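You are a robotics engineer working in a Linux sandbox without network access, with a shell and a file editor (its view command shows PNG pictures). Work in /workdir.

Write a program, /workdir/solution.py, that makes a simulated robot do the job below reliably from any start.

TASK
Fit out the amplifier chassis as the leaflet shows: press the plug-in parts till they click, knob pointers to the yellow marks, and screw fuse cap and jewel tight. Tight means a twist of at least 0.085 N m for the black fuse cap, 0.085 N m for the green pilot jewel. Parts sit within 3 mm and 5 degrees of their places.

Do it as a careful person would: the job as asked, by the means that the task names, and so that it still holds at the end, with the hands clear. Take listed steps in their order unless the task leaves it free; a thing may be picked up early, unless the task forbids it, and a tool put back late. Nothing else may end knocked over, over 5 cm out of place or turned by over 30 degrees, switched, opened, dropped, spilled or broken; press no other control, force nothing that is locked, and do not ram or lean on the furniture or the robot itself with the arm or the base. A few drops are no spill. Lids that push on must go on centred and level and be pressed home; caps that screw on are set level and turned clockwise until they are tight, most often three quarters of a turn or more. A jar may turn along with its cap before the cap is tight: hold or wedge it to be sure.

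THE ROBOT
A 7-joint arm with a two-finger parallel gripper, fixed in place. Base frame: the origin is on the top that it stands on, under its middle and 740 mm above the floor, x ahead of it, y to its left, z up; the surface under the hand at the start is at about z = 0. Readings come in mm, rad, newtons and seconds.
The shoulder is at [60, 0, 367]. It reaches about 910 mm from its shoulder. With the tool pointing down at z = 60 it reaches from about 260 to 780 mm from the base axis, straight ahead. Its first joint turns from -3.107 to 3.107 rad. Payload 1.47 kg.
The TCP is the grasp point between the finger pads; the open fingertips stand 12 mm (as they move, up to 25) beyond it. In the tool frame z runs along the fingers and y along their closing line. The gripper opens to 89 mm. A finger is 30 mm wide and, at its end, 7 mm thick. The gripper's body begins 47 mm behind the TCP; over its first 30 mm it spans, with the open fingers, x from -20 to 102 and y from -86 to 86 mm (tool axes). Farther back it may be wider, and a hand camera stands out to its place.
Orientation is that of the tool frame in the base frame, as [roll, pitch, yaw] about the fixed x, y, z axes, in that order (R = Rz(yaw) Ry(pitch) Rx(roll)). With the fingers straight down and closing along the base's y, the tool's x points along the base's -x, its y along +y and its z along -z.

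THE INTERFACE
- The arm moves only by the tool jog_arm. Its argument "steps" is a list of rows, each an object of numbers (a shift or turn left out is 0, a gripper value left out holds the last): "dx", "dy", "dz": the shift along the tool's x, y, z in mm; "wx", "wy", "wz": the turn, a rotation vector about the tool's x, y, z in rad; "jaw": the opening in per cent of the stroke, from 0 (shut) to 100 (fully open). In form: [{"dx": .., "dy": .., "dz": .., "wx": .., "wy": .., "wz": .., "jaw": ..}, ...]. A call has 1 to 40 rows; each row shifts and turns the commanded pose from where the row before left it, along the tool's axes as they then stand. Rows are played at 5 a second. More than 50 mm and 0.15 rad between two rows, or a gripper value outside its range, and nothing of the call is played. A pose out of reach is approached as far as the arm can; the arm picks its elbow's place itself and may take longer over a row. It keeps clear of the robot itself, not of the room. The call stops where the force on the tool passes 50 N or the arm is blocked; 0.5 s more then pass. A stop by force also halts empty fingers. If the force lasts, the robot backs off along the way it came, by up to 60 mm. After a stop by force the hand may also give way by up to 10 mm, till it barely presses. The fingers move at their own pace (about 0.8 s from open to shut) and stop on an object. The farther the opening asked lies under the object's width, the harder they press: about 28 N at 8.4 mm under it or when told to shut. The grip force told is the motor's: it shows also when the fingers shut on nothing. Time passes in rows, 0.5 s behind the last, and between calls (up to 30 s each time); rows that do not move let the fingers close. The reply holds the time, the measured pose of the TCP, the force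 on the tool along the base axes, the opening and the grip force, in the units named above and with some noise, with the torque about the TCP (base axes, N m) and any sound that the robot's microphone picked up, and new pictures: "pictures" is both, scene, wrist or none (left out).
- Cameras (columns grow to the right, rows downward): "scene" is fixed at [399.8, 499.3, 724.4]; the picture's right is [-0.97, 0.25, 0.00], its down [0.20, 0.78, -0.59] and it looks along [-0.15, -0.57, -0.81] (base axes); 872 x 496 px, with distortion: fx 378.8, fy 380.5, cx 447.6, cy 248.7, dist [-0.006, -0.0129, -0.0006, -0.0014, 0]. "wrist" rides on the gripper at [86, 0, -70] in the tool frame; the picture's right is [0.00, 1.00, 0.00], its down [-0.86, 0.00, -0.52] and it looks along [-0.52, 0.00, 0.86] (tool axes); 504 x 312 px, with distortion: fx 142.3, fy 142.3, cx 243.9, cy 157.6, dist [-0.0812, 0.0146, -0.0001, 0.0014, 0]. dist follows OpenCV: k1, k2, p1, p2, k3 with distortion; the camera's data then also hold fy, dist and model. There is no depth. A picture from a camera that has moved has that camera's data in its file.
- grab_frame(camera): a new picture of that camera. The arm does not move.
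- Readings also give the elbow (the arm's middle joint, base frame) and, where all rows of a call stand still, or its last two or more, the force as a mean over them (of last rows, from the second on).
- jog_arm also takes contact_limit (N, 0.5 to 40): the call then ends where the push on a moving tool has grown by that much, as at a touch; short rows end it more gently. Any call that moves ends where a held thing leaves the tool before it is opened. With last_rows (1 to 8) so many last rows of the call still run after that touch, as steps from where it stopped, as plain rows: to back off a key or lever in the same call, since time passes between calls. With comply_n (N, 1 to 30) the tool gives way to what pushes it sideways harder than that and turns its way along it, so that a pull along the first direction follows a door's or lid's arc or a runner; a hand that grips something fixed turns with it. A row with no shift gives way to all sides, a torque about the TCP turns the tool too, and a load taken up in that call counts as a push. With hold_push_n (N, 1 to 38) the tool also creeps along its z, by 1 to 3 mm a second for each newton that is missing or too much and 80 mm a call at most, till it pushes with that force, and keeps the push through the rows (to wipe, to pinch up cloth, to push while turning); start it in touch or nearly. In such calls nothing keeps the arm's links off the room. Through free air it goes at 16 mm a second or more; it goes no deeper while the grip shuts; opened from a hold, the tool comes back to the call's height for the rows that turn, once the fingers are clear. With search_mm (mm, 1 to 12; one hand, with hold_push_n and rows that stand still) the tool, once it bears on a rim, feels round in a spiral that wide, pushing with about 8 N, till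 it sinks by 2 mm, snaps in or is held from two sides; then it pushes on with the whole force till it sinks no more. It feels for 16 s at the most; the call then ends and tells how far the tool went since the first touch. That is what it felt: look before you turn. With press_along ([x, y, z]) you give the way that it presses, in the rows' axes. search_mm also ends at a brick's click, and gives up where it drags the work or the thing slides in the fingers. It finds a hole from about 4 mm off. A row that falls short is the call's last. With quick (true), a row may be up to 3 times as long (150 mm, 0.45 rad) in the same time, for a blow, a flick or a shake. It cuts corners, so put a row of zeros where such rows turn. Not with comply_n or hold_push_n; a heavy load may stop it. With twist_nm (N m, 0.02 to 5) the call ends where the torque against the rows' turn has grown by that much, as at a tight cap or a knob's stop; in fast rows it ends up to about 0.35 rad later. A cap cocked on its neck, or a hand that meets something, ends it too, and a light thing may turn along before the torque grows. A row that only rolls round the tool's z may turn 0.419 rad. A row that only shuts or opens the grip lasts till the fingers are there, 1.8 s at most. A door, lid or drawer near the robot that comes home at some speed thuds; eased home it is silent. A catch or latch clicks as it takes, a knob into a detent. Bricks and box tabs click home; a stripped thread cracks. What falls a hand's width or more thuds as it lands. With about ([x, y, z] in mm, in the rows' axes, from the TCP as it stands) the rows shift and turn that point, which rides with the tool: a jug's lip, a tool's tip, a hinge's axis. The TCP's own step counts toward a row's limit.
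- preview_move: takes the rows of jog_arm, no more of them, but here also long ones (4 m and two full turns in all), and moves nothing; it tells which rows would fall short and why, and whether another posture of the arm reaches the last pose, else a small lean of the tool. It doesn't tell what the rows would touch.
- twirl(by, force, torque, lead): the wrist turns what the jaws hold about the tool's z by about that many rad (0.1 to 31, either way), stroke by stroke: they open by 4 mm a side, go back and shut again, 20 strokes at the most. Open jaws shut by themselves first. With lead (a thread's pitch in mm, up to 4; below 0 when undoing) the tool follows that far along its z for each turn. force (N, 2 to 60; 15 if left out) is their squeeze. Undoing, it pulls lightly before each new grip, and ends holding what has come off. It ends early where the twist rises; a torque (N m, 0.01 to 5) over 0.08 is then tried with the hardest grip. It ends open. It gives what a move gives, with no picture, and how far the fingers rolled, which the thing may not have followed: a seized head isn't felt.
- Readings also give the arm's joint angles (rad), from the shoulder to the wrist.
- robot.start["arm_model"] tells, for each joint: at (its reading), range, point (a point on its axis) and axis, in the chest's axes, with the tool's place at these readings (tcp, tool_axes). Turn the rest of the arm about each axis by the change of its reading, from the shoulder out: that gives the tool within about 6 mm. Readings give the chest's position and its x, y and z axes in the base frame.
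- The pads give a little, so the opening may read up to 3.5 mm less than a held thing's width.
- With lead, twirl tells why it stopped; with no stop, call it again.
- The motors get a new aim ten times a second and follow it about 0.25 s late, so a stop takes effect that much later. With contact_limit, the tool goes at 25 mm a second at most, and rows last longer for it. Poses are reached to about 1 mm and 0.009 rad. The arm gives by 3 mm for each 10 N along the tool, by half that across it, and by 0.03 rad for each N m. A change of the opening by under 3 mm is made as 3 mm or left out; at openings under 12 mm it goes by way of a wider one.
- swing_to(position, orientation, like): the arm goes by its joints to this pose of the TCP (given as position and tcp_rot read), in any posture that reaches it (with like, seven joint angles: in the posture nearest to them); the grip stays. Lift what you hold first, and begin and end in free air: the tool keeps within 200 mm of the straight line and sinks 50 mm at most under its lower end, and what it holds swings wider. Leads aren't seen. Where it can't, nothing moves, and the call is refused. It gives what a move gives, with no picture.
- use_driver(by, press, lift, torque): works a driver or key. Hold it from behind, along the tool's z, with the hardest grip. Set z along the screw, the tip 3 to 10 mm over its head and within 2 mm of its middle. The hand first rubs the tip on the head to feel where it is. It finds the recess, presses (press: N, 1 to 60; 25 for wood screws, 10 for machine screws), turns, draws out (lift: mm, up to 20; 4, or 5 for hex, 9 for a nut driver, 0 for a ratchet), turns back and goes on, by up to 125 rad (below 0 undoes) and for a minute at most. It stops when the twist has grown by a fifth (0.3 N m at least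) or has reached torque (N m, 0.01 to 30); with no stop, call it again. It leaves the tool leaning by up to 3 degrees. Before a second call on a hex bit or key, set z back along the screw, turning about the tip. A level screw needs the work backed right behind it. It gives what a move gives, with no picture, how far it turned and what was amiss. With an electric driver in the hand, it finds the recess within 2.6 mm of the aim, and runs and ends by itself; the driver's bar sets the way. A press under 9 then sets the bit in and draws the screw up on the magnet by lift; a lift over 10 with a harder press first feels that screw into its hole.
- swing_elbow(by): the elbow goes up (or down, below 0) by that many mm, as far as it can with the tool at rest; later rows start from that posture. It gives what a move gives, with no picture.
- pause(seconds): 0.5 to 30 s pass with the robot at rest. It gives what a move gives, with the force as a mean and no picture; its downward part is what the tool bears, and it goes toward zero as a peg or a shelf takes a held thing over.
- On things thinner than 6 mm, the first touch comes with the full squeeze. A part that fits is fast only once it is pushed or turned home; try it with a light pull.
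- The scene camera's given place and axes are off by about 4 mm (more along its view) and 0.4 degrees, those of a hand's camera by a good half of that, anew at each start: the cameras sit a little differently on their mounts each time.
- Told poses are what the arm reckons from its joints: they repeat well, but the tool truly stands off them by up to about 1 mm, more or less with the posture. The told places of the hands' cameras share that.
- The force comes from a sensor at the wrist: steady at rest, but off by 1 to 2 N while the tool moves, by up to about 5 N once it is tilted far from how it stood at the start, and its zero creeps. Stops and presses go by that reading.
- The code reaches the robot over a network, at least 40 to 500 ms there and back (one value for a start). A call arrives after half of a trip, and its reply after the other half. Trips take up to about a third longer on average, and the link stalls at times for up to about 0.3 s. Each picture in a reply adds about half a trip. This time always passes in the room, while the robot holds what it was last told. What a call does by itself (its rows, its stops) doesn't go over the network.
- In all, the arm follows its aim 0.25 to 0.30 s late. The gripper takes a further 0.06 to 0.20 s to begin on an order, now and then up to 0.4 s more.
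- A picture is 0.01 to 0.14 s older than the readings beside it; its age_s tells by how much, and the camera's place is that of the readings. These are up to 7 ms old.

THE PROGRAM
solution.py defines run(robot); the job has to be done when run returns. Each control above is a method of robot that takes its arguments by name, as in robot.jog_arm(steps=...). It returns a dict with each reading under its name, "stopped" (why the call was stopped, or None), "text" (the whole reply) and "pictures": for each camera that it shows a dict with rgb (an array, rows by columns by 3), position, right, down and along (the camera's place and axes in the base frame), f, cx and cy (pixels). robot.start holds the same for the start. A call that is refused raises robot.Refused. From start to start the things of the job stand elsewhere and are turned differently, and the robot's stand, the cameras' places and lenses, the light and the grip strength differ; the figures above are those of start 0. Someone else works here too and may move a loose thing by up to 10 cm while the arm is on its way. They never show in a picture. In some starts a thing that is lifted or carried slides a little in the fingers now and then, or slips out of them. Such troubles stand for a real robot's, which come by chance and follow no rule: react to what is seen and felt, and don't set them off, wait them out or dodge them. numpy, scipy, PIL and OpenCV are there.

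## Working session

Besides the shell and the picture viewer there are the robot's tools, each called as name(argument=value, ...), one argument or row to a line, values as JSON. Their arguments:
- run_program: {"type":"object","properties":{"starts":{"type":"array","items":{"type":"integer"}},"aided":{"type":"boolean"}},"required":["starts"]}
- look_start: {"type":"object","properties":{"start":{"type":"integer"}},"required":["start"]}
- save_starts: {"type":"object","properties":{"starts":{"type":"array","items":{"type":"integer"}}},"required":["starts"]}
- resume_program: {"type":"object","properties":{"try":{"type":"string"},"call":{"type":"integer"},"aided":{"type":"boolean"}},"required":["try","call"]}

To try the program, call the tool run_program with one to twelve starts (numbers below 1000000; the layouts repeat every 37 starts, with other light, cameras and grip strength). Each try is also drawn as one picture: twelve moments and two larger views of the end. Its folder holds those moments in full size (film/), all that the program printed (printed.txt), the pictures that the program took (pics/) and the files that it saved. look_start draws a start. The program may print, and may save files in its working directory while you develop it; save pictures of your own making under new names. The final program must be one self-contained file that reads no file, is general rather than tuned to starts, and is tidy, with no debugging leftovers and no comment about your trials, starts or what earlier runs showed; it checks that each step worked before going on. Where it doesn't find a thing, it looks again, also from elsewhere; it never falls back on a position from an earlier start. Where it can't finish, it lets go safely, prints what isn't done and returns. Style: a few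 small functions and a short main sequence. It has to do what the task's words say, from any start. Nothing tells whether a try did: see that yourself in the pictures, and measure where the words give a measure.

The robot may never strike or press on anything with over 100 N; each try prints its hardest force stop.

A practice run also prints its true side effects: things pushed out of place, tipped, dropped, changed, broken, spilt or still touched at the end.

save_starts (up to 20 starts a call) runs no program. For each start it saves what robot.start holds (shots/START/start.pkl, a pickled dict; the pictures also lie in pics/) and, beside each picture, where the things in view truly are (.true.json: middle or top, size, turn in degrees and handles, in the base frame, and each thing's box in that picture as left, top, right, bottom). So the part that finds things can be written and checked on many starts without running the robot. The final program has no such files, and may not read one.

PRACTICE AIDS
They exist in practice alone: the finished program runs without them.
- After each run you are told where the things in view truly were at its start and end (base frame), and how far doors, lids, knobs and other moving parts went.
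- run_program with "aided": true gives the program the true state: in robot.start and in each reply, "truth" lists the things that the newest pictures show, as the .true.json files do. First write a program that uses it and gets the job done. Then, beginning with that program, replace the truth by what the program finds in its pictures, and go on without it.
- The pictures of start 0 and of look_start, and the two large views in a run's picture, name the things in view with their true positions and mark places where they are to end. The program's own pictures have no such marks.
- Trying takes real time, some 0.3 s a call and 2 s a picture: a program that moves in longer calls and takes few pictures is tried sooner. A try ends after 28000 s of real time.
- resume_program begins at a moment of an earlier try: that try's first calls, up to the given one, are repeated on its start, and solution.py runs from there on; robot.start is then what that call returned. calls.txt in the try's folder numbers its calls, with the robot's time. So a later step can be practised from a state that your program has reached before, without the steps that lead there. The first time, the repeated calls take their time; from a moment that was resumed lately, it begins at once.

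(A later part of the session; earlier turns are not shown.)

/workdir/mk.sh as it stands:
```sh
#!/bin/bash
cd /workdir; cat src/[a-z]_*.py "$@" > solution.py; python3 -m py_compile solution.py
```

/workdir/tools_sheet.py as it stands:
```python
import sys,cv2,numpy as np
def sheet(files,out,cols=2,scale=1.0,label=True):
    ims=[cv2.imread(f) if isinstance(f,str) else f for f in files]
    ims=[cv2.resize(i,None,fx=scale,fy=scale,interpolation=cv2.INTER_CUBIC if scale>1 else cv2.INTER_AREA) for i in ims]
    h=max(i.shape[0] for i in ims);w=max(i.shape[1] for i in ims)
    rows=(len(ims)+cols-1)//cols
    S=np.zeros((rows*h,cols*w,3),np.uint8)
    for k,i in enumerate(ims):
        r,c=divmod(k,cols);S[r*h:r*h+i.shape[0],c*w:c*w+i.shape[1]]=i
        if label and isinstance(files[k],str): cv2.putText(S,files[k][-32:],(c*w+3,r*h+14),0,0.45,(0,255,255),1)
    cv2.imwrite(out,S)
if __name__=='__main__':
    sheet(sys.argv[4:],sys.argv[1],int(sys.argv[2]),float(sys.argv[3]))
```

```bash
cd /workdir && cat src/f_bench.py src/i_shop.py; cat spy.py cfg.py mock.py
```

```text
# ---------------------------------------------------------------- the bench round the chassis

BLOCK_TOP, BLOCK_HALF = 18.0, vec(85, 125)
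HOLES = [[(PREAMP_VALVE, x, 28, 7.5) for x in (-57, 0, 57)],
         [(OUTPUT_VALVE, -57, 92, 11), (OUTPUT_VALVE, 0, 92, 11), (RECTIFIER_VALVE, 57, 92, 11),
          (LINK_PLUG, -57, -33, 7.5), (CARTRIDGE, -57, -93, 4), (BULB, 0, -93, 5.3)]]


class Heap:
    """A crumpled cloth, given by a mask of its footprint over a grid of 4 mm from corner."""

    def __init__(self, mask, place, corner):
        self.place, self.corner = place, corner
        self.map = 4 * (cv2.distanceTransform(1 - mask, cv2.DIST_L2, 5) - cv2.distanceTransform(mask, cv2.DIST_L2, 5))
        cells = place.put(np.c_[12 * np.argwhere(mask[::3, ::3])[:, ::-1] + corner, np.full(mask[::3, ::3].sum(), 18)])
        self.balls = np.c_[cells, np.full(len(cells), 9)]
        self.centre, self.half = cells.mean(0), np.ptp(cells, axis=0) * 0.7 + 80 * UP

    def distance(self, points):
        cells = np.clip((self.place.take(points)[..., :2] - self.corner) / 4, 0, vec(*self.map.shape[::-1]) - 1)
        return np.maximum(sample(self.map, cells) + np.maximum(points[..., 2] - 30, 0) / 2, points[..., 2] - 105)


def fit_border(image, axes, corner, start, half, edges):
    """The place of a rectangle that is lighter than its surroundings in a map with 2 mm cells from corner.
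    edges are the outward directions of its sides, each as often as it counts."""
    t = np.linspace(-0.97, 0.97, 40)[:, None]
    rim = np.concatenate([(edge + t * vec(-edge[1], edge[0])) * half for edge in vec(*edges)])
    outward = np.repeat(vec(*edges), len(t), 0)

    def contrast(poses, reach):
        R = turn(2, poses[..., 2])[..., :2, :2]
        values = [sample(image, (poses[..., None, :2] + (rim + k * outward) @ np.swapaxes(R, -1, -2) - corner) / 2)
                  for k in np.linspace(-reach, reach, 6)]
        return np.tanh(sum(values[:3]) - sum(values[3:])).mean(-1)

    poses = vec(*start, 0) + grid([-20, 20], [-60, -20, 20, 60], [0])
    for reach in (25, 8, 3):
        poses, scores = climb(lambda x: contrast(x, reach), poses, vec(0.6, 0.6, 0.003) * reach)
    if scores.max() < 0.15:
        raise Trouble("the things round the chassis can't be made out")
    x, y, yaw = poses[scores.argmax()]
    return Place(*axes.at(x, y, 0)[:2], axes.pose[2] + yaw)


def leaflet_solids(front):
    """The tent-shaped leaflet whose front edge lies along the x of this place."""
    lean = turn(0, np.radians(-29))
    return [Box(front.put(lean @ vec(0, 6, 152)), (218, 8, 155), front.R @ lean), front.box((0, 150, 55), (218, 88, 55))]


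class Bench:
    """What stands on the table besides the parts: the chassis, two blocks, the leaflet and cloths."""

    def __init__(self, views, chassis):
        self.chassis, corner = chassis, vec(-680, -300)
        points = chassis.put(sheet(np.arange(corner[0], 680, 2), np.arange(corner[1], 460, 2), BLOCK_TOP))
        faces = overhead(views, BLOCK_FACE, points)
        self.blocks = [fit_border(faces, chassis, corner, (x, 20), BLOCK_HALF, [(1, 0), (-1, 0), (0, 1), (0, -1)])
                       for x in (-310, 310)]
        front = fit_border(overhead(views, PRINT, points), chassis, corner, (0, 195), vec(216, 8), [(1, 0), (-1, 0)] + [(0, -1)] * 6)
        self.leaflet = leaflet_solids(Place(*front.at(0, -17, 0)[:2], front.pose[2]))
        self.body = [chassis.box((0, 0, DECK / 2), (190, 100, DECK / 2)), chassis.box((-151, 65, 74), (28, 29, 24)),
                     chassis.box((148, 65, 77), (35, 31, 25))]
        points = points[::2, ::2]
        apart = clearance(np.dstack([points, 0 * points[..., 0]])[..., None, :], self.leaflet + self.body + STAND) > 5
        mask = cv2.morphologyEx(np.uint8(apart & (overhead(views, CLOTH, points) > 0.3)), cv2.MORPH_OPEN, disc(2))
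        count, labels, stats, _ = cv2.connectedComponentsWithStats(mask)
        self.cloths = [Heap(cv2.morphologyEx(cv2.dilate(np.uint8(labels == i), disc(2)), cv2.MORPH_CLOSE, disc(8)), chassis, corner)
                       for i in range(1, count) if stats[i, 4] > 400]
        self.slabs = [block.box((0, 0, BLOCK_TOP / 2), (*BLOCK_HALF, BLOCK_TOP / 2)) for block in self.blocks]
        self.holes = [(kind, block.at(x, y, BLOCK_TOP), radius)
                      for block, holes in zip(self.blocks, HOLES) for kind, x, y, radius in holes]
        self.holes += [(kind, chassis.at(*socket, home + 1.5 + kind.sunk), 0) for kind, sockets, home, *_ in LEAFLET for socket in sockets]
        self.sockets = [Cylinder(chassis.at(x, y, DECK), UP, height, radius) for places, height, radius in (
            (PREAMPS + [LINK], 8, 13), (OUTPUTS + [RECTIFIER], 13, 18), (CLAMPS, 14, 19), (SHAFTS, 17, 5),
            ([PILOT], 11, 11), ([FUSE], 18, 9)) for x, y in places]
        self.solids = self.body + self.slabs + self.leaflet + self.cloths
        self.ground = np.zeros((1000, 1000), np.float32)
        for solid in self.slabs + self.body + self.sockets:
            rim = solid.hull() - 1.5 * np.sign((solid.hull() - solid.centre) @ chassis.R) @ chassis.R.T
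            corners = cv2.convexHull(np.int32(8 * (rim[:, :2] + 1000)))
            cv2.fillConvexPoly(self.ground, corners, solid.hull()[:, 2].max(), cv2.LINE_8, 4)

    def level(self, points):
        """The height of what lies under the points: table, block or chassis."""
        return sample(self.ground, (points[..., :2] + 1000) / 2)

    def headroom(self, view):
        """For each pixel, 255 less the height under which the bench's fittings or the hand hide things."""
        image = np.full_like(view.clear, 255)
        for solid in sorted(self.slabs + self.body + self.sockets, key=lambda solid: solid.hull()[:, 2].max()):
            hull = solid.hull()
            image[view.outline(hull[hull[:, 2] > hull[:, 2].max() - 0.1])] = 255 - hull[:, 2].max()
        return image * view.clear

    def free_spots(self, near, solids):
        """Places on the table with room for a part and the hand, the best first."""
        spots = self.chassis.put(grid(np.arange(-500, 501, 20), np.arange(-190, 171, 20), [0]))
        room = clearance(np.c_[spots + 10 * UP, np.zeros(len(spots))][:, None], solids + STAND, 90)
        merit = room - 0.04 * norm(spots - near) - 0.2 * np.abs(norm(spots - SHOULDER * (1, 1, 0)) - 480)
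        return spots[room > 52][thinned(spots[room > 52], merit[room > 52], 50, 8)]

# ---------------------------------------------------------------- knowing where things are

AIRSPACE = Box((0, 0, 55), (2000, 2000, 55))
DOUBTFUL, SURE = 0.08, 0.22


def patch_round(centre, radius):
    points = grid(*[np.arange(-radius, radius + 1, 5)] * 2, [0])
    return centre * (1, 1, 0) + points[norm(points) <= radius]


class Scene:
    """What is known of the table, and the looking that keeps it true."""

    def __init__(self, arm):
        self.arm, self.mount = arm, np.zeros(6)
        self.first = View(arm.robot.start["pictures"]["wrist"])
        self.camera_p, self.camera_R = (self.first.told_p - arm.p) @ arm.R, arm.R.T @ self.first.told_R
        self.mask(self.first)
        self.bench, self.loose, self.fitted = None, [], []
        self.stale, self.vain_views, self.stray = True, [], 0

    def solids(self, *but):
        parts = [part for part in self.loose + self.fitted if part not in but]
        return self.bench.solids + self.bench.sockets + STAND + [solid for part in parts for solid in part.solids()]

    def mask(self, view):
        arm = self.arm
        view.hide(carried(np.r_[hand_balls(arm.opening), arm.load], arm.p, arm.R))
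        view.clear[int(view.project(arm.p + arm.R @ vec(31, 0, -48))[1]):] = 0
        for solid in STAND:
            view.clear[view.outline(solid.hull(), 2)] = 0
        return view

    def snap(self):
        return self.mask(View(self.arm.robot.grab_frame(camera="wrist")["pictures"]["wrist"], self.mount))

    def look(self, sights, solids, facing=None):
        """A view from the first of the sights (camera's place, target) that the arm can get to, or None.
        facing is about the way in which the top of the picture has to point."""
        arm = self.arm
        for camera, target in sights:
            R = frame(target - camera, heading(ROLLS[::2])) @ turn(1, np.radians(16))
            p = camera - R @ self.camera_p
            free = (hand_clearance(arm.opening, p, R, solids) > 8) & (R[:, 2, 2] < -0.2)
            free &= facing is None or R[:, :, 0] @ facing > 0.75
            ways = [arm.posture_for([pose], solids, arm.opening) for pose in zip(p[free], R[free])]
            for q, cost in sorted(ways, key=lambda way: way[1])[:2]:
                if q is not None and arm.swing(q, solids):
                    return self.snap()
        return None

    def look_down(self, camera, target, solids, facing=None):
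        """A view from this place or, failing that, from one beside it."""
        offsets = grid([0, -70, 70, -140, 140], [0, -70, 70, -140, 140], [0])
        return self.look([(camera + offset, target) for offset in sorted(offsets, key=norm)[:21]], solids, facing)

    def chassis_guesses(self):
        """Yields rough places of the chassis, the known one first, each with the views that gave it."""
        if self.bench:
            yield self.bench.chassis, []
        high = [self.first]
        for x, y in (330, 80), (330, -200), (250, 330), (450, 50):
            high += filter(None, [self.look_down(vec(x, y, 430), vec(x + 5, y, 0), [AIRSPACE])])
            if chassis := rough_chassis(high):
                yield chassis, high[1:]

    def find_chassis(self):
        """The chassis' place, the views that gave it and what to keep clear of.
        The views also tell how the camera sits on its mount."""
        for chassis, views in self.chassis_guesses():
            solids = [AIRSPACE, chassis.box((0, 330, 140), (260, 160, 140)),
                      chassis.box((0, 0, 0), (190, 100, 155 if self.fitted else 130))]
            views += filter(None, [self.look_down(chassis.at(x, 0, 260 if self.fitted else 235), chassis.at(0.9 * x, 0, DECK),
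                                                  solids, chassis.R @ heading(np.radians(facing)))
                                   for x, facing in ((-110, 90), (-70, -90), (40, 0), (90, 90))])
            chassis, marks = fit_chassis(views, chassis, (9, 4, 2.5), calibrate=not self.bench)
            if marks > (8 if self.bench else 15):
                self.mount = views[0].mount
                return chassis, views, solids
        raise Trouble("the chassis is not to be found")

    def survey(self, kinds):
        """Looks over the whole table for the bench and for loose parts of these kinds, each time from other places."""
        self.arm.jaws(FULL_OPENING)
        chassis, views, solids = self.find_chassis()
        for side, (x, y) in itertools.product((1, -1), ((130, 140), (300, 160), (460, 140), (460, -90), (340, 10), (230, -110))):
            x, y = vec(x, y) + CHANCE.uniform(-self.stray, self.stray, 2)
            target = chassis.at(side * (51 + 0.85 * x), 3 + 0.85 * y, 0)
            views += filter(None, [self.look_down(chassis.at(side * x, y, 240), target, solids)])
        self.stray = 35
        before, self.bench, self.stale = self.bench, Bench(views, chassis), False
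        for part in self.fitted:
            part.middle = chassis.put(before.chassis.take(part.middle))
        search = Search(views + self.vain_views[-8:], self.bench, self.fitted)
        area = chassis.put(grid(np.arange(-620, 620, 5), np.arange(-280, 300, 5), [0]))
        self.loose = [part for kind in KINDS if kind in kinds
                      for part in search.find(kind, kinds.count(kind), area) if part.sureness > 0]

    def close_views(self, part):
        """Two views of a part from opposite sides: from its ends if it lies."""
        lying, solids, views = abs(part.axis[2]) < 0.8, self.solids(part), []
        outward = part.axis if lying else part.middle - SHOULDER
        azimuth = np.arctan2(outward[1], outward[0]) + (0 if lying else np.pi / 2) + CHANCE.uniform(-0.2, 0.2)
        swerve, rise, distance = grid(np.radians([0, 25, -25, 50, -50, 80, -80]), np.radians([48, 62, 78]), [165, 215]).T
        order = np.argsort(np.abs(swerve) + rise + distance / 120)
        for side in (0, np.pi):
            sights = np.cos(rise)[:, None] * heading(azimuth + side + swerve) + np.outer(np.sin(rise), UP)
            rays = part.middle + sights[:, None] * np.arange(15, 160, 8.0)[:, None]
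            seen = clearance(np.dstack([rays, 0 * rays[..., 0]]), solids) > 4
            cameras = part.middle + sights * distance[:, None]
            views += filter(None, [self.look([(cameras[i], part.middle) for i in sorted(order, key=lambda i: not seen[i])],
                                             solids + [AIRSPACE])])
        return views

    def examine(self, guess):
        """Looks closely at a loose part and its neighbours. Gives the part as it is now, which may be elsewhere."""
        self.arm.jaws(FULL_OPENING)
        for _ in range(3):
            views = self.close_views(guess)
            if not views:
                raise Trouble(f"the camera can't get at the {guess.kind.name}")
            self.loose.remove(guess)
            search = Search(views, self.bench, self.fitted + self.loose)
            found = search.find(guess.kind, 1, patch_round(guess.middle, 25))
            if not found or found[0].sureness < SURE:
                search = Search(views, self.bench, self.fitted + self.loose)
                found = search.find(guess.kind, 1, patch_round(guess.middle, 140))
            if not found or found[0].sureness < DOUBTFUL:
                self.stale, self.vain_views = True, self.vain_views + views
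                raise Trouble(f"the {guess.kind.name} is not where it was seen")
            part = found[0]
            steady = norm(part.middle - guess.middle) < 20 and abs(part.axis @ guess.axis) > 0.7
            self.loose.append(guess := part)
            if steady:
                self.vain_views = []
                self.refresh_neighbours(part, views)
                return part
        raise Trouble(f"the {guess.kind.name} can't be made out")

    def refresh_neighbours(self, part, views):
        for i, other in enumerate(self.loose):
            if other is not part and clearance(other.balls(), part.solids(), 99) < 40:
                search = Search(views, self.bench, [known for known in self.fitted + self.loose if known is not other])
                found = search.find(other.kind, 1, patch_round(other.middle, 15))
                if found and found[0].sureness > SURE:
                    self.loose[i] = found[0]

    def shows(self, view, part):
        """Whether a picture agrees with a part's place, as far as it shows it."""
        return Search([view], self.bench).rate(Part(part.kind, part.middle, part.axis)).sureness > -0.25

    def pointer(self, view, top):
        """The angle by which the knob with this top has to turn to point at its mark."""
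        light = view.rgb.sum(-1, dtype=np.float32)

        def darkness(lines):
            along, across = heading(lines[..., 0]), heading(lines[..., 0] + np.pi / 2)
            points = (top + lines[..., 1:] * across)[..., None, :] + np.linspace(1.2, 9.3, 17)[:, None] * along[..., None, :]
            left, line, right = (view.pick(light, points + offset * across[..., None, :]) for offset in (-1.7, 0, 1.7))
            return (1 - line / np.maximum(np.minimum(left, right), 1)).clip(-0.2).mean(-1) * (1 - 0.02 * lines[..., 1] ** 2)

        lines = grid(np.radians(np.arange(0, 360, 3)), np.arange(-2.5, 2.6, 0.25))
        best, contrast = climb(darkness, lines[[darkness(lines).argmax()]], vec(0.04, 0.2))
        if contrast[0] < 0.1:
            raise Trouble("the knob's pointer doesn't show")
        return wrap(self.bench.chassis.pose[2] + np.pi / 2 - best[0, 0])

import pickle as _pickle, time as _time, sys as _sys, os as _os, resource as _res, traceback as _tb
np.set_printoptions(precision=1,suppress=True,linewidth=170)
_S=int(_os.getcwd().split('start')[-1]); _N=[-1]; _T0=_time.time()
_OUT=open('trace.txt','w',buffering=1); _PK=open('spy.pk','wb'); _JOB=[]
exec(open('/workdir/cfg.py').read())
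class _Limit(BaseException): pass
def _say(*a): print(f'[{_N[0]}]',*a,file=_OUT)
def _keep(name,a,r,**more):
    r=dict(r,**more); r.pop('text',None)
    if r.get('pictures'): r['pictures']={k:dict(v,rgb=cv2.imencode('.png',v['rgb'])[1]) for k,v in r['pictures'].items() if k=='wrist'}
    _pickle.dump((_N[0],name,a,r),_PK); _PK.flush()
def _belief(s): return ([(p.kind.name,p.middle,p.axis,p.sureness) for p in s.loose],[(p.kind.name,p.middle,p.axis) for p in s.fitted],s.bench and s.bench.chassis.pose)
class _Spy:
    def __init__(s,robot): s._r=robot; s.start=robot.start; s.Refused=robot.Refused; _N[0]+=1; _keep('start',{},robot.start)
    def __getattr__(s,name):
        def call(**a):
            if _time.time()-_T0>60*_MINUTES: raise _Limit
            _N[0]+=1
            try: r=getattr(s._r,name)(**a)
            except s.Refused as e: _keep(name,a,{'refused':str(e)}); _say('REFUSED',name,'' if 'no way' in str(e) else str(e)[:150]); raise
            more=dict(mount=_JOB[0].scene.mount,load=_JOB[0].arm.load,why=[_sys._getframe(k).f_code.co_name for k in(2,3,4,5)],belief=_belief(_JOB[0].scene)) if name=='grab_frame' else {}
            _keep(name,a,r,wall=_time.time()-_T0,**more); st=r.get('stopped') or ''
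            if 'out of reach' in r['text']: _say('~SHORT')
            if 'search_mm' in a: _say('~search',a['search_mm'],np.array(r.get('the tool went since the first touch',0)),r.get('heard',''),'' if 'sank and bears' in st else st[:70])
            elif 'twist_nm' in a: _say(f"~F{norm(vec(*r['contact_force'][:2])):.0f}",'STOP' if st else '',r.get('heard',''))
            elif r.get('heard') or st and 'as much as was asked' not in st: _say('~' if not st and r['heard']=='snap' else '##',r.get('heard',''),st[:90],*([np.array(r['position'])] if st else []))
            return r
        return call
def _d(x):
    if isinstance(x,Part): return f'<{x.kind.name} {x.middle} {"up" if x.axis[2]>.999 else np.round(x.axis,2).tolist()} s{x.sureness:.2f} v{getattr(x,"vote",0):.1f}>'
    if isinstance(x,Seat): return f'[{x.kind.name} {x.socket}]'
    if isinstance(x,Hold): return f'(lean {np.degrees(np.arctan2(x.R[2,0],-x.R[2,2])):.0f} w{x.width:.1f} o{x.opening:.0f} s{getattr(x,"shift","end")} h{getattr(x,"height",0):.0f} r{x.risk:.1f})'
    if isinstance(x,np.ndarray) and x.shape==(3,3): return f'tilt{np.degrees(np.arccos(-x[2,2])):.0f}'
    if isinstance(x,float): return f'{x:.3f}'
    return str(x)
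def _trace(cls,*names):
    for name in names:
        def wrapper(self,*a,_f=getattr(cls,name),_n=name,**k):
            if _n in('take','put','fit','make_room'): _say(_n,*map(_d,a))
            if _n in('insert','press','screw','align','tighten','pull'): _say('~'+_n)
            try: r=_f(self,*a,**k)
            except Trouble as e:
                if not hasattr(e,'said'): e.said=1; _say('!!',_n,e)
                raise
            if _n=='survey': _say('survey',self.bench.chassis.pose.round(3).tolist(),self.bench.chassis.take(self.bench.leaflet[1].centre).round().tolist(),len(self.loose),*('\n      '+_d(p) for p in self.loose))
            elif _n=='examine': _say('examine',_d(r))
            elif _n=='held_sideways': _say(f'~SIDE{int(r)}')
            elif _n=='pointer': _say(f'~ptr{np.degrees(r):.1f}')
            elif _n=='touch_down': _say(f'~T{r:.1f}'); _keep('touch',{},dict(aim=a[0],p=self.arm.p,R=self.arm.R))
            elif _n=='come_to_socket': _say(f'~sh{norm(r):.1f}')
            elif _n=='come_to_turn': _say(f'~stroke{r.angle:.2f}',_d(r.R))
            if _n in('survey','examine'): _keep('belief',{},dict(belief=_belief(self)))
            return r
        setattr(cls,name,wrapper)
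_trace(Job,'take','put','fit','insert','press','screw','align','make_room','come_to_socket','touch_down','feel_top','fetch','recover','tighten','come_to_turn','held_sideways','pull')
_retreat=Arm.retreat
Arm.retreat=lambda self: _say('~retreat') or _retreat(self)
_trace(Scene,'survey','examine','pointer')
_bear=Arm.bear
def _b(self,force,p,R):
    r=_bear(self,force,p,R); d=self.p-p
    if force: _say(f'~{d[2]:.1f}/{self.force[2]:.0f}'+(f'(d{norm(d[:2]):.1f})' if norm(d[:2])>1.5 else ''))
    return r
Arm.bear=_b
_twist=Arm.twist
def _t(self,c): r=_twist(self,c); _say(f'~{100*r:.0f}'); return r
Arm.twist=_t
_init=Job.__init__
def _new(self,robot): _init(self,robot); _JOB.append(self); _setup(self)
Job.__init__=_new
_run=run
def run(robot):
    global print
    _p=print
    try: _run(_Spy(robot))
    except _Limit: _say('!! LIMIT'); print('LIMIT')
    except Exception: _say('!! CRASH',_tb.format_exc()); print('CRASH')
    finally: _say('end',f'{(_time.time()-_T0)/60:.0f} min, cpu {_time.process_time():.0f} s, rss {_res.getrusage(0).ru_maxrss//1024} MB')
_MINUTES=115
def _setup(job):
    fit=job.fit
    job.fit=lambda seat: fit(seat) or True
ATTEMPTS=7
# kinematic stand-in for the robot, with oracle perception: tests planning and routing only
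import sys,collections,copy
exec(open('/workdir/dev.py').read())
START=pickle.load(open(sorted(glob.glob('shots/*/start.pkl'))[0],'rb'))
STAT=collections.Counter(); LOG=[]
class Mock:
    class Refused(Exception): pass
    def __init__(s):
        s.start=START; s.q=vec(*START['joint angles']); s.lim=np.array(START['arm_model']['range']).T; s.open=88.9; s.width=0; s.n=0
    def reply(s):
        p,R,_=forward(s.q); s.n+=1
        return {'joint angles':s.q.tolist(),'position':p.tolist(),'tcp_rot':Rotation.from_matrix(R).as_euler('xyz').tolist(),'opening':s.open,'contact_force':[0,0,0],'ft_torque':[0,0,0],'stopped':None,'text':s.text}
    def jog_arm(s,steps,about=None,**o):
        p,R,_=forward(s.q); s.text=''; c=vec(*(about or (0,0,0)))
        for r in steps:
            if 'jaw' in r: s.open=max(r['jaw']*.889,s.width)
            if 'dx' not in r: continue
            R2=R@rotation(vec(r['wx'],r['wy'],r['wz'])); p=p+R@(c+vec(r['dx'],r['dy'],r['dz']))-R2@c; R=R2
            for _ in range(8):
                p1,R1,_=forward(s.q); e=np.r_[(p-p1)/300,rotvec(R@R1.T)]
                if norm(e)<5e-4: break
                J=jacobian(s.q); w=np.clip(np.minimum(s.q-s.lim[0],s.lim[1]-s.q)/.3,.02,1)
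                dq=w*(J.T@np.linalg.solve((J*w)@J.T+1e-4*np.eye(6),e)); s.q=np.clip(s.q+dq*min(1,.3/norm(dq)),s.lim[0]+.02,s.lim[1]-.02)
            else:
                if norm(e)>.01: s.text='out of reach'; STAT['short']+=1; break
        return s.reply()
    def swing_to(s,like,**o): STAT['legs']+=1; STAT['rad']+=norm(s.q-like); s.q=vec(*like); s.text=''; return s.reply()
def world(s): return pickle.load(open(f'data/{s}_bench.pk','rb')),labs(s)[0]
class View:
    mount=np.zeros(6)
    def __init__(s,pic=None):
        if pic: s.told_p=vec(*pic['position']); s.told_R=vec(pic['right'],pic['down'],pic['along']).T
class Search:
    def __init__(s,views,bench,known=()): s.known=known; STAT['1view']+=len(views)<2
    def find(s,kind,count,area):
        P=[p for p in TRUE if p.kind is kind and p not in s.known and norm((area-p.middle)[:,:2]).min()<8]
        return sorted(P,key=lambda p:norm((area.mean(0)-p.middle)[:2]))[:count]
rough_chassis=lambda v:BENCH.chassis
fit_chassis=lambda v,*a,**k:(BENCH.chassis,30)
_Bench=Bench
Scene.mask=lambda s,v:v; Scene.snap=lambda s:View(); Scene.shows=lambda *a:True
PTR=[]
def _ptr(s,v,top): return PTR.pop() if PTR else 0.
Scene.pointer=_ptr
def wrapf(cls,name):
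    def deco(g): f=getattr(cls,name); setattr(cls,name,lambda *a,**k:g(f,*a,**k))
    return deco
@wrapf(Job,'take')
def _(f,j,part,hold,p,R):
    j.arm.robot.width=hold.width; 
    LOG.append(f'take {part.kind.name} {part.middle.round()} tilt{np.degrees(np.arccos(-R[2,2])):.0f}')
    try: f(j,part,hold,p,R)
    finally:
        if j.taken: TRUE.remove(part)
    STAT['takes']+=1
    if DROP and CHANCE.random()<DROP: drop(j,part)
def scatter(j,kind,near,sd):
    for _ in range(999):
        a=heading(CHANCE.uniform(0,7))*np.sin(kind.tilt)+UP*np.cos(kind.tilt); m=near*(1,1,0)+sd*CHANCE.normal(size=3)*(1,1,0); x=BENCH.chassis.take(m)
        lv=float(BENCH.level(m)); new=Part(kind,m+UP*(kind.drop(a)+(lv if lv in(0,18,52) else 999)),a)
        if abs(x[0])<600 and -200<x[1]<200 and new.middle[2]<99 and clearance(new.balls()+(0,0,1,0),j.scene.solids())>-1: return new
def drop(j,part):
    new=scatter(j,part.kind,part.middle+CHANCE.random()*(BENCH.chassis.at(0,0,0)-part.middle),50); TRUE.append(new); STAT['drops']+=1
    LOG.append(f'drop {new.middle.round()} {BENCH.chassis.take(new.middle).round()}'); j.arm.robot.width=0; j.arm.robot.open=0; raise Trouble('dropped')
@wrapf(Job,'put')
def _(f,j,part,*a,**k):
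    try: f(j,part,*a,**k)
    finally:
        if not j.taken: TRUE.append(part)
@wrapf(Job,'let_go')
def _(f,j): j.arm.robot.width=0; f(j)
def _touch(j,p,R): j.arm.go(p,R); return 0.
Job.touch_down=_touch
def _bear(j,most,p,R): j.arm.clicked=most>20
Job.bear_down=_bear
@wrapf(Job,'grip')
def _(f,j,*a): j.arm.robot.width=j.way_out[0].width; f(j,*a); j.arm.robot.width=0
@wrapf(Job,'align')
def _(f,j,*a): PTR[:]=[1.,-2.]; f(j,*a)
def _screw(j,seat):
    st=j.come_to_turn(seat,-2.); j.grip(seat,st); j.arm.roll(st.angle,st.centre,.08); j.release(); j.grip(seat,st); j.release(); j.come_away(); j.feel_top(seat); j.come_away()
Job.screw=_screw
@wrapf(Arm,'route')
def _(f,arm,goal,solids):
    t=time.time(); r=f(arm,goal,solids); STAT['routes']+=1; STAT['troute']+=time.time()-t
    if not r: STAT['noroute']+=1; FAIL.append((arm.q,goal,solids,arm.opening,arm.load))
    return r
@wrapf(Arm,'retreat')
def _(f,arm): STAT['retreat']+=1; f(arm)
FAIL=[]; DROP=float(os.environ.get('DROP',0)); _print=print
def print(*a): LOG.append(' '.join(a)); NOTES.append(' '.join(a)[17:])
def sim(s,seed=0):
    global BENCH,TRUE,Bench,CHANCE,NOTES,JOB
    Bench=_Bench; BENCH,TRUE=world(s); Bench=lambda *a:BENCH; CHANCE=np.random.default_rng(seed); STAT.clear(); NOTES=[]; LOG.clear(); t=time.time()
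    for p in TRUE:
        if p.axis[2]>.98: p.axis=UP
    r=Mock(); JOB=j=Job(r); bad=[]
    for x in j.seats:
        if not j.fit(x): bad.append(x.kind.name); break
    _print(s%37,f'{time.time()-t:.0f}s calls {r.n}',{k:round(float(v)) for k,v in STAT.items() if v},'FAILED' if bad else '',*bad,*[f'\n     {n}x {k}' for k,n in collections.Counter(NOTES).items() if 'dropped' not in k],flush=True)
    if bad and DROP: _print('      ',[l for l in LOG if l.startswith('drop')][-1:])
if __name__=='__main__':
    for s in (STARTS[int(sys.argv[1])::2] if len(sys.argv)==2 else map(int,sys.argv[2:])): sim(s,int(os.environ.get('SEED',0)))
    pickle.dump(FAIL,open(f'data/fail{sys.argv[1]}.pk','wb'))
```

```bash
cd /workdir && export OMP_NUM_THREADS=1 OPENBLAS_NUM_THREADS=1 && cat dev.py | head -30 && ./mk.sh && ls -la solution.py && (timeout 560 python3 mock.py 0 72 49 50 > v/m0.txt 2>&1 & timeout 560 python3 mock.py 1 54 37 44 > v/m1.txt 2>&1; wait; cat v/m0.txt v/m1.txt)
```

```text
import pickle,sys,json,time,glob,os
for f in sorted(glob.glob('/workdir/src/[a-z]_*.py')): exec(compile(open(f).read(),f,'exec'))
from tools_sheet import sheet as tile
np.set_printoptions(precision=2,suppress=True,linewidth=170)
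def truth_of(log):
    th={}
    for n,r in log:
        for t in r.get('truth',[]): th[(t['name'],tuple(t['centre']))]=t
    return list(th.values())
CAM_P=vec(86,0,-70); CAM_R=np.array([[0,1,0],[-.857,0,-.515],[-.515,0,.857]]).T
def wview(pic,opening=88.9,mount=np.zeros(6)):
    v=View(pic,mount); R=v.told_R@CAM_R.T; p=v.told_p-R@CAM_P
    v.hide(carried(hand_balls(opening),p,R)); v.clear[int(v.project(p+R@vec(31,0,-48))[1]):]=0
    for s in STAND: v.clear[v.outline(s.hull(),2)]=0
    return v
def crop(v,c,half=30,res=.25,label=None):
    c=np.asarray(c,float); F=frame(c-v.p,np.cross(UP,c-v.p)); g=np.arange(-half,half,res)
    P=c+g[None,:,None]*-F[:,0]+g[:,None,None]*-F[:,1]
    uv=v.project(P).astype(np.float32)
    im=cv2.remap(v.rgb,uv,None,cv2.INTER_CUBIC).clip(0,255).astype(np.uint8)[...,::-1].copy()
    cv2.putText(im,label or f'{norm(c-v.p):.0f} el{np.degrees(np.arcsin(-F[2,2])):.0f}',(2,12),0,.45,(0,255,255)); return im
def ortho(v,c,half=50,res=.4):
    g=np.arange(-half,half,res); P=np.asarray(c,float)+g[None,:,None]*vec(1,0,0)-g[:,None,None]*vec(0,1,0)
    im=cv2.remap(v.rgb,v.project(P).astype(np.float32),None,cv2.INTER_CUBIC).clip(0,255).astype(np.uint8)[...,::-1].copy()
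    n=len(g)//2; cv2.drawMarker(im,(n,n),(0,255,255),0,8); return im
def load(s,run='022'):
    log=pickle.load(open(f'runs/{run}_start{s}/log.pkl','rb'))
    V=[wview(r['pictures']['wrist'],r['tool'][2],mount=log[-1][1]['mount']) for n,r in log if n!='start']
    T=truth_of(log); c=[t for t in T if 'chassis' in t['name']][0]
    ch=fit_chassis(V[:5],Place(*c['centre'][:2],np.radians(c['yaw'])),(9,4,2.5))[0]
-rw-r--r-- 1 agent agent 131926 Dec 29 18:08 solution.py
35 188s calls 876 {'routes': 157, 'troute': 33, 'legs': 275, 'rad': 371, 'takes': 28, 'noroute': 2, 'retreat': 2} 
12 123s calls 914 {'routes': 167, 'troute': 14, 'legs': 278, 'rad': 380, 'takes': 31} 
13 213s calls 864 {'routes': 160, 'troute': 19, 'legs': 252, 'rad': 329, 'takes': 29, 'noroute': 1, 'retreat': 1} 
17 128s calls 867 {'routes': 160, 'troute': 22, 'legs': 255, 'rad': 347, 'takes': 29, 'noroute': 1, 'retreat': 1} 
0 112s calls 908 {'routes': 171, 'troute': 12, 'legs': 259, 'rad': 348, 'takes': 32} 
7 96s calls 866 {'routes': 156, 'troute': 23, 'legs': 264, 'rad': 349, 'takes': 28, 'noroute': 1, 'retreat': 2, 'short': 2} 
```

```bash
cd /workdir && export OMP_NUM_THREADS=1 OPENBLAS_NUM_THREADS=1 && cat t73.py && python3 t73.py 035 037 038 | cut -c1-260; cat tr.sh; for r in runs/03[578]_*/; do ./tr.sh $r/trace.txt 400 | awk '/fit \[link/{f=1} /fit \[fuse /{f=0} f' | grep -v "examine\|fit \[" | head -3 | cut -c1-330; done | head -120
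```

```text
import sys,re,glob,collections,numpy as np
S=collections.defaultdict(list)
for d in sorted(sum([glob.glob(f'runs/{r}_*') for r in sys.argv[1:]],[])):
    t=open(d+'/trace.txt').read()
    for part in re.split(r'\[\d+\] fit \[',t)[1:]:
        name=part.split(' (')[0]
        for ins in part.split('~insert')[1:]:
            ins=re.split(r'!!|examine',ins)[0]
            a,*b=re.split(r'~press|~screw|~align',ins); T=re.findall(r'~T(-?\d+\.\d)',a)
            if len(T)!=1: continue
            se=re.findall(r'~search 3 \[\s*(\S+)\s+(\S+)\s+(\S+)\s*\]',a); be=re.findall(r'~(-?\d+\.\d)/(\d+)',a)
            dz=float(se[0][2]) if se else 0; lat=np.hypot(float(se[0][0]),float(se[0][1])) if se else -1
            end=float(T[0])+dz+(float(be[-1][0]) if be else 0)
            F=re.findall(r'~T(-?\d+\.\d)',b[-1]) if b else []
            S[name].append((float(T[0]),lat,end,'snap' in a,float(F[0]) if F else np.nan,'SIDE' in a))
for k,v in S.items():
    v=np.array(v,float); h=np.histogram(v[:,0],np.arange(-1,15))[0]; sn=v[:,3]>0
    print(f'{k:16s} n{len(v)} T(-1..14):',*h,'| search',(v[:,1]>=0).sum(),'side',int(v[:,5].sum()),'| snap',sn.sum(),'end',np.percentile(v[sn,2],[5,50,95]).round(1) if sn.any() else '','| nosnap end',np.percentile(v[~sn,2],[5,50,95]).round(1) if (~sn).any() else '','feel',np.nanpercentile(v[:,4],[0,50,100]).round(1) if np.isfinite(v[:,4]).any() else '')
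output valve     n72 T(-1..14): 0 0 0 0 0 0 0 0 0 13 51 6 1 0 0 | search 72 side 1 | snap 72 end [0.2 1.3 2.6] | nosnap end  feel 
rectifier valve  n36 T(-1..14): 0 0 0 0 0 0 0 0 0 4 31 1 0 0 0 | search 36 side 0 | snap 36 end [0.  1.1 1.9] | nosnap end  feel 
capacitor        n72 T(-1..14): 0 13 1 1 0 1 0 0 1 0 2 0 21 22 6 | search 53 side 0 | snap 0 end  | nosnap end [ 0.   1.2 12.5] feel [0.1 0.5 0.9]
preamp valve     n106 T(-1..14): 0 0 0 0 0 0 0 13 43 42 3 3 2 0 0 | search 106 side 9 | snap 106 end [0.6 2.1 3.3] | nosnap end  feel 
screening can    n108 T(-1..14): 0 1 13 35 2 3 3 23 15 11 1 0 0 0 0 | search 56 side 0 | snap 9 end [0.  0.6 5.2] | nosnap end [0.5 2.  6.9] feel [1.5 2.1 2.9]
link plug        n36 T(-1..14): 0 0 0 0 0 0 1 16 12 4 3 0 0 0 0 | search 36 side 7 | snap 33 end [0.4 1.8 3.4] | nosnap end [3.7 5.5 7.2] feel [-4.5  5.4  6.6]
fuse             n36 T(-1..14): 0 4 0 0 0 0 0 0 0 0 0 0 0 0 0 | search 32 side 0 | snap 0 end  | nosnap end [-0.2  0.7 17.5] feel [-1.2  0.4  0.7]
fuse cap         n36 T(-1..14): 0 0 0 1 5 1 0 1 5 10 10 2 0 0 0 | search 29 side 1 | snap 0 end  | nosnap end [2.8 3.4 7.2] feel [-1.3  0.1  0.7]
pilot bulb       n36 T(-1..14): 0 0 2 4 0 0 1 0 4 2 2 10 10 1 0 | search 29 side 0 | snap 21 end [0.2 6.2 9.8] | nosnap end [ 1.4  8.7 10.3] feel [1.8 2.1 2.9]
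jewel            n35 T(-1..14): 0 0 0 1 7 15 7 3 0 1 0 0 0 0 0 | search 7 side 0 | snap 0 end  | nosnap end [3.5 4.3 5.6] feel [0.3 0.6 2.6]
knob             n143 T(-1..14): 0 0 3 10 0 1 0 1 0 0 0 1 1 18 62 | search 128 side 0 | snap 0 end  | nosnap end [ 1.5  2.5 13.9] feel [0.9 2.1 2.7]
#!/bin/bash
grep -v '^      <' $1 | python3 -c "
import sys,re
out=''
for l in sys.stdin:
    l=re.sub(r'\s+',' ',l.rstrip()); m=re.match(r'\[\d+\] ~ ?(.*)',l.replace('REFUSED swing_to','~R'))
    out+=' '+m[1] if m else '\n'+l[:${2:-200}]
print(out)"
[568] take <link plug [ 208. -122.3 23.5] up s0.77 v0.0> (lean -0 w24.0 o36 s0.0 h13 r1.4) [ 208. -122.3 48.9] tilt0 insert sh0.0 T7.1 search 3 [-0.2 -0.5 -1.5] -0.2/10 -0.6/16 snap -2.9/14
[515] take <link plug [256.1 -73.7 23.5] up s0.73 v0.0> (lean -0 w24.0 o36 s0.0 h13 r1.4) [256.1 -73.7 48.9] tilt0 insert sh0.0 T6.4 search 3 [ 0.4 2.5 -1.2] 0.4/7 0.1/13 -1.3/16 -1.7/23 -1.7/24 press T5.4 5.3/6 5.2/13 4.4/19(d1.9) snap 1.5/18(d3.2)
[551] take <link plug [257.5 -74.2 23.5] up s0.73 v0.0> (lean -0 w24.0 o36 s0.0 h13 r1.4) [257.5 -74.2 48.9] tilt0 insert sh0.1 T7.8 search 3 [ 0.1 -1. -1.2] 0.0/8 -0.6/15 snap -3.4/14
[616] take <link plug [257.4 -72.2 23.5] up s0.78 v0.0> (lean -0 w24.0 o36 s0.0 h13 r1.4) [257.4 -72.2 48.9] tilt0 insert sh0.0 T8.2 search 3 [-1.1 0.8 -4.8] snap
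[613] take <link plug [257.5 -21.7 23.5] up s0.76 v0.0> (lean -0 w24.0 o36 s0.0 h13 r1.4) [257.5 -21.7 48.9] tilt0 insert sh0.0 T6.0 search 3 [ 0. -0.1 -2.9] -0.1/8 -0.3/17 snap -2.6/15
[546] take <link plug [257.9 -72. 23.5] up s0.76 v0.0> (lean -0 w24.0 o36 s0.0 h13 r1.4) [257.9 -72. 48.9] tilt0 insert sh0.0 T6.7 search 3 [-0.1 -0.2 -4.6] snap
[676] take <link plug [ 125.8 -230.8 23.5] up s0.73 v0.0> (lean -0 w24.0 o36 s0.0 h13 r1.4) [ 125.8 -230.8 48.9] tilt0 insert sh0.0 T5.6 search 3 [ 0.3 1.9 -4.1] snap
[567] take <link plug [256.9 25.9 23.5] up s0.77 v0.0> (lean -0 w24.0 o36 s0.0 h13 r1.4) [256.9 25.9 48.9] tilt0 insert sh0.4 T6.9 search 3 [-0.2 -0.7 -3.9] snap
[628] take <link plug [ 255.9 -174.4 23.5] up s0.78 v0.0> (lean -0 w24.0 o36 s0.0 h13 r1.4) [ 255.9 -174.4 48.9] tilt0 insert sh0.4 T6.3 search 3 [ 0.6 0.1 -0.7] SIDE1 -1.0/7 -1.5/14 -2.5/18 -3.5/23 snap -5.4/19
[598] take <link plug [257.6 -24. 23.5] up s0.75 v0.0> (lean -0 w24.0 o36 s0.0 h13 r1.4) [257.6 -24. 48.9] tilt0 insert sh0.0 T9.4 search 3 [-2.1 0.8 -1.5] SIDE1 -0.7/8 -1.7/13 -2.8/18 -3.6/23 snap -5.9/18
[552] take <link plug [256.2 -72. 23.5] up s0.78 v0.0> (lean -0 w24.0 o36 s0.0 h13 r1.4) [256.2 -72. 48.9] tilt0 insert sh0.0 T7.1 search 3 [-0.7 0.8 -2.2] 0.0/9 0.1/18 snap -2.5/14
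[532] take <link plug [ 257.2 -172.9 23.5] up s0.79 v0.0> (lean -0 w24.0 o36 s0.0 h13 r1.4) [ 257.2 -172.9 48.9] tilt0 insert sh0.0 T7.6 search 3 [-0.7 1.7 -3.4] 0.1/6 -0.3/13 snap -1.3/17
[606] take <link plug [ 199.5 -163.2 23.5] up s0.74 v0.0> (lean -0 w24.0 o36 s0.0 h13 r1.4) [ 199.5 -163.2 48.9] tilt0 insert sh0.1 T7.8 search 3 [ 0.4 0.9 -4.3] snap
[560] take <link plug [ 256.5 -173.7 23.5] up s0.76 v0.0> (lean -0 w24.0 o36 s0.0 h13 r1.4) [ 256.5 -173.7 48.9] tilt0 insert sh0.0 T8.1 search 3 [ 0.1 -1.1 -0.6] SIDE1 -0.6/10 -1.7/16 -2.4/21 snap -5.1/17
[685] take <link plug [ 130.2 -231.8 23.5] up s0.76 v0.0> (lean -0 w24.0 o36 s0.0 h13 r1.4) [ 130.2 -231.8 48.9] tilt0 insert sh0.0 T8.3 search 3 [ 0.3 1.9 -2.2] -0.1/8 -0.1/15(d1.6) -0.6/22 snap -2.6/16(d1.9)
[508] take <link plug [ 130.7 -232.2 23.5] up s0.71 v0.0> (lean -0 w24.0 o36 s0.0 h13 r1.4) [ 130.7 -232.2 48.9] tilt0 insert sh0.0 T8.0 search 3 [-1.8 -1. -1.2] 0.0/6 -0.5/12 -1.3/18 snap -4.0/16
[582] take <link plug [256.8 27.9 23.5] up s0.78 v0.0> (lean -0 w24.0 o36 s0.0 h13 r1.4) [256.8 27.9 48.9] tilt0 insert sh1.1 T7.1 search 3 [-0.1 -2. -2.5] 0.0/6 -0.2/13(d1.5) snap -1.9/14(d1.6)
[632] take <link plug [257.2 -74.2 23.5] up s0.78 v0.0> (lean -0 w24.0 o36 s0.0 h13 r1.4) [257.2 -74.2 48.9] tilt0 insert sh0.7 T6.8 search 3 [ 0. 0.8 -1.6] 0.0/8 -0.3/17 snap -2.8/15
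[544] take <link plug [255.8 -72.5 23.5] up s0.71 v0.0> (lean -0 w24.0 o36 s0.0 h13 r1.4) [255.8 -72.5 48.9] tilt0 insert sh0.7 T6.5 search 3 [-4.1 -1.3 -2.3] 0.3/6 0.3/14 -0.1/19 snap -2.5/18(d1.7)
[594] take <link plug [256.4 28.5 23.5] up s0.78 v0.0> (lean -0 w24.0 o36 s0.0 h13 r1.4) [256.4 28.5 48.9] tilt0 insert R R R R R sh0.5 T6.8 search 3 [-1. 1.5 -1.6] -0.1/6 -0.2/13(d1.5) -0.9/20(d1.7) -1.3/23(d1.7) -3.3/20(d1.8) -3.4/24(d1.8) snap -4.7/24(d2.1)
[546] take <link plug [ 256.4 -172.9 23.5] up s0.73 v0.0> (lean -0 w24.0 o36 s0.0 h13 r1.4) [ 256.4 -172.9 48.9] tilt0 insert sh0.9 T6.5 search 3 [ 0.2 -1.2 -2.5] 0.0/8 -0.2/16 snap -2.6/16
[706] take <link plug [257.5 -74.5 23.5] up s0.77 v0.0> (lean -0 w24.0 o36 s0.0 h13 r1.4) [257.5 -74.5 48.9] tilt0 insert sh1.4 T7.8 search 3 [-0.6 -1.9 -1.7] -0.2/8 -0.3/16(d1.6) -1.0/20(d1.8) snap -3.9/16(d1.8)
[574] take <link plug [257.4 -72.1 23.5] up s0.74 v0.0> (lean -0 w24.0 o36 s0.0 h13 r1.4) [257.4 -72.1 48.9] tilt0 insert sh0.0 T6.5 search 3 [-3.4 -0.1 -2.4] 0.2/10 -0.1/18 -0.6/22(d1.5) snap -3.3/18(d1.6)
[620] take <link plug [257.9 -22.8 23.5] up s0.70 v0.0> (lean -0 w24.0 o36 s0.0 h13 r1.4) [257.9 -22.8 48.9] tilt0 insert sh0.0 T7.1 search 3 [-2.1 -1.8 -4.9] -0.1/8 snap -0.7/12
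[577] take <link plug [ 205.7 -173.3 23.5] up s0.66 v0.0> (lean -0 w24.0 o36 s0.0 h13 r1.4) [ 205.7 -173.3 48.9] tilt0 insert sh0.0 T6.6 search 3 [ 0. 1.7 -2.2] 0.1/8 0.0/18 snap -2.2/17(d1.8)
[616] take <link plug [256.1 -72.9 23.5] up s0.74 v0.0> (lean -0 w24.0 o36 s0.0 h13 r1.4) [256.1 -72.9 48.9] tilt0 insert sh0.0 T9.4 search 3 [ 3.5 1.6 -1.1] SIDE1 -1.3/8 -1.9/15(d1.7) -2.4/23(d2.0) -2.6/24(d1.8) -2.8/28(d1.9) press T6.6
[651] !! feel_top the link plug is not in its socket
[701] survey [269.664, 167.685, 4.758] [3.0, 330.0, 55.0] 9
[589] take <link plug [ 257. -122.3 23.5] up s0.71 v0.0> (lean -0 w24.0 o36 s0.0 h13 r1.4) [ 257. -122.3 48.9] tilt0 insert R R sh0.0 T7.3 search 3 [ -0.8 -1.4 -10.4] snap stopped in row 8: the force on the tool passed its limit at 82 N (the
[663] take <link plug [ 165.7 -197.9 23.5] up s0.79 v0.0> (lean -0 w24.0 o36 s0.0 h13 r1.4) [ 165.7 -197.9 48.9] tilt0 insert sh0.8 T6.0 search 3 [-0.3 -0.2 -4.7] snap
[645] take <link plug [256.2 -74.7 23.5] up s0.73 v0.0> (lean -0 w24.0 o36 s0.0 h13 r1.4) [256.2 -74.7 48.9] tilt0 insert sh0.0 T6.4 search 3 [-0.4 -0.2 -5.3] snap
[643] take <link plug [258.3 -72.7 23.5] up s0.75 v0.0> (lean -0 w24.0 o36 s0.0 h13 r1.4) [258.3 -72.7 48.9] tilt0 insert sh0.0 T6.5 search 3 [-1.1 0.5 -4.7] snap
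[563] take <link plug [257.2 -73.6 23.5] up s0.73 v0.0> (lean -0 w24.0 o36 s0.0 h13 r1.4) [257.2 -73.6 48.9] tilt0 insert sh0.0 T7.4 search 3 [-0.2 -1.1 0.1] SIDE1 0.0/18 -0.1/26 press T-4.5
[593] !! feel_top the link plug is not in its socket
[648] survey [269.629, 179.767, 4.712] [23.0, 336.0, 55.0] 9
[664] take <link plug [ 254.6 -175. 23.5] up s0.74 v0.0> (lean -0 w24.0 o36 s0.0 h13 r1.4) [ 254.6 -175. 48.9] tilt0 insert sh0.0 T9.4 search 3 [-1.6 -3.9 -2.1] SIDE1 -1.4/9 -2.3/14 -3.2/19 snap -6.0/16
[590] take <link plug [ 256.5 -172.6 23.5] up s0.78 v0.0> (lean -0 w24.0 o36 s0.0 h13 r1.4) [ 256.5 -172.6 48.9] tilt0 insert sh1.2 T7.5 search 3 [-0.1 -1.4 -1.8] -0.1/6 -0.1/14 -1.0/18 snap -4.0/17
[543] take <link plug [ 257.6 -123.9 23.5] up s0.72 v0.0> (lean -0 w24.0 o36 s0.0 h13 r1.4) [ 257.6 -123.9 48.9] tilt0 insert sh0.7 T6.7 search 3 [-0.4 -0.8 -5.1] snap
[584] take <link plug [257.2 -24.3 23.5] up s0.73 v0.0> (lean -0 w24.0 o36 s0.0 h13 r1.4) [257.2 -24.3 48.9] tilt0 insert sh0.0 T6.0 search 3 [-1.3 0.8 -2.4] -0.1/8 -0.2/16 snap -2.4/16
[723] take <link plug [256.3 -22.3 23.5] up s0.72 v0.0> (lean -0 w24.0 o36 s0.0 h13 r1.4) [256.3 -22.3 48.9] tilt0 insert sh0.0 T7.0 search 3 [ 0.6 -0.8 -0.3] SIDE1 -0.9/9 -1.8/15 -2.5/20 snap -5.6/18
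```

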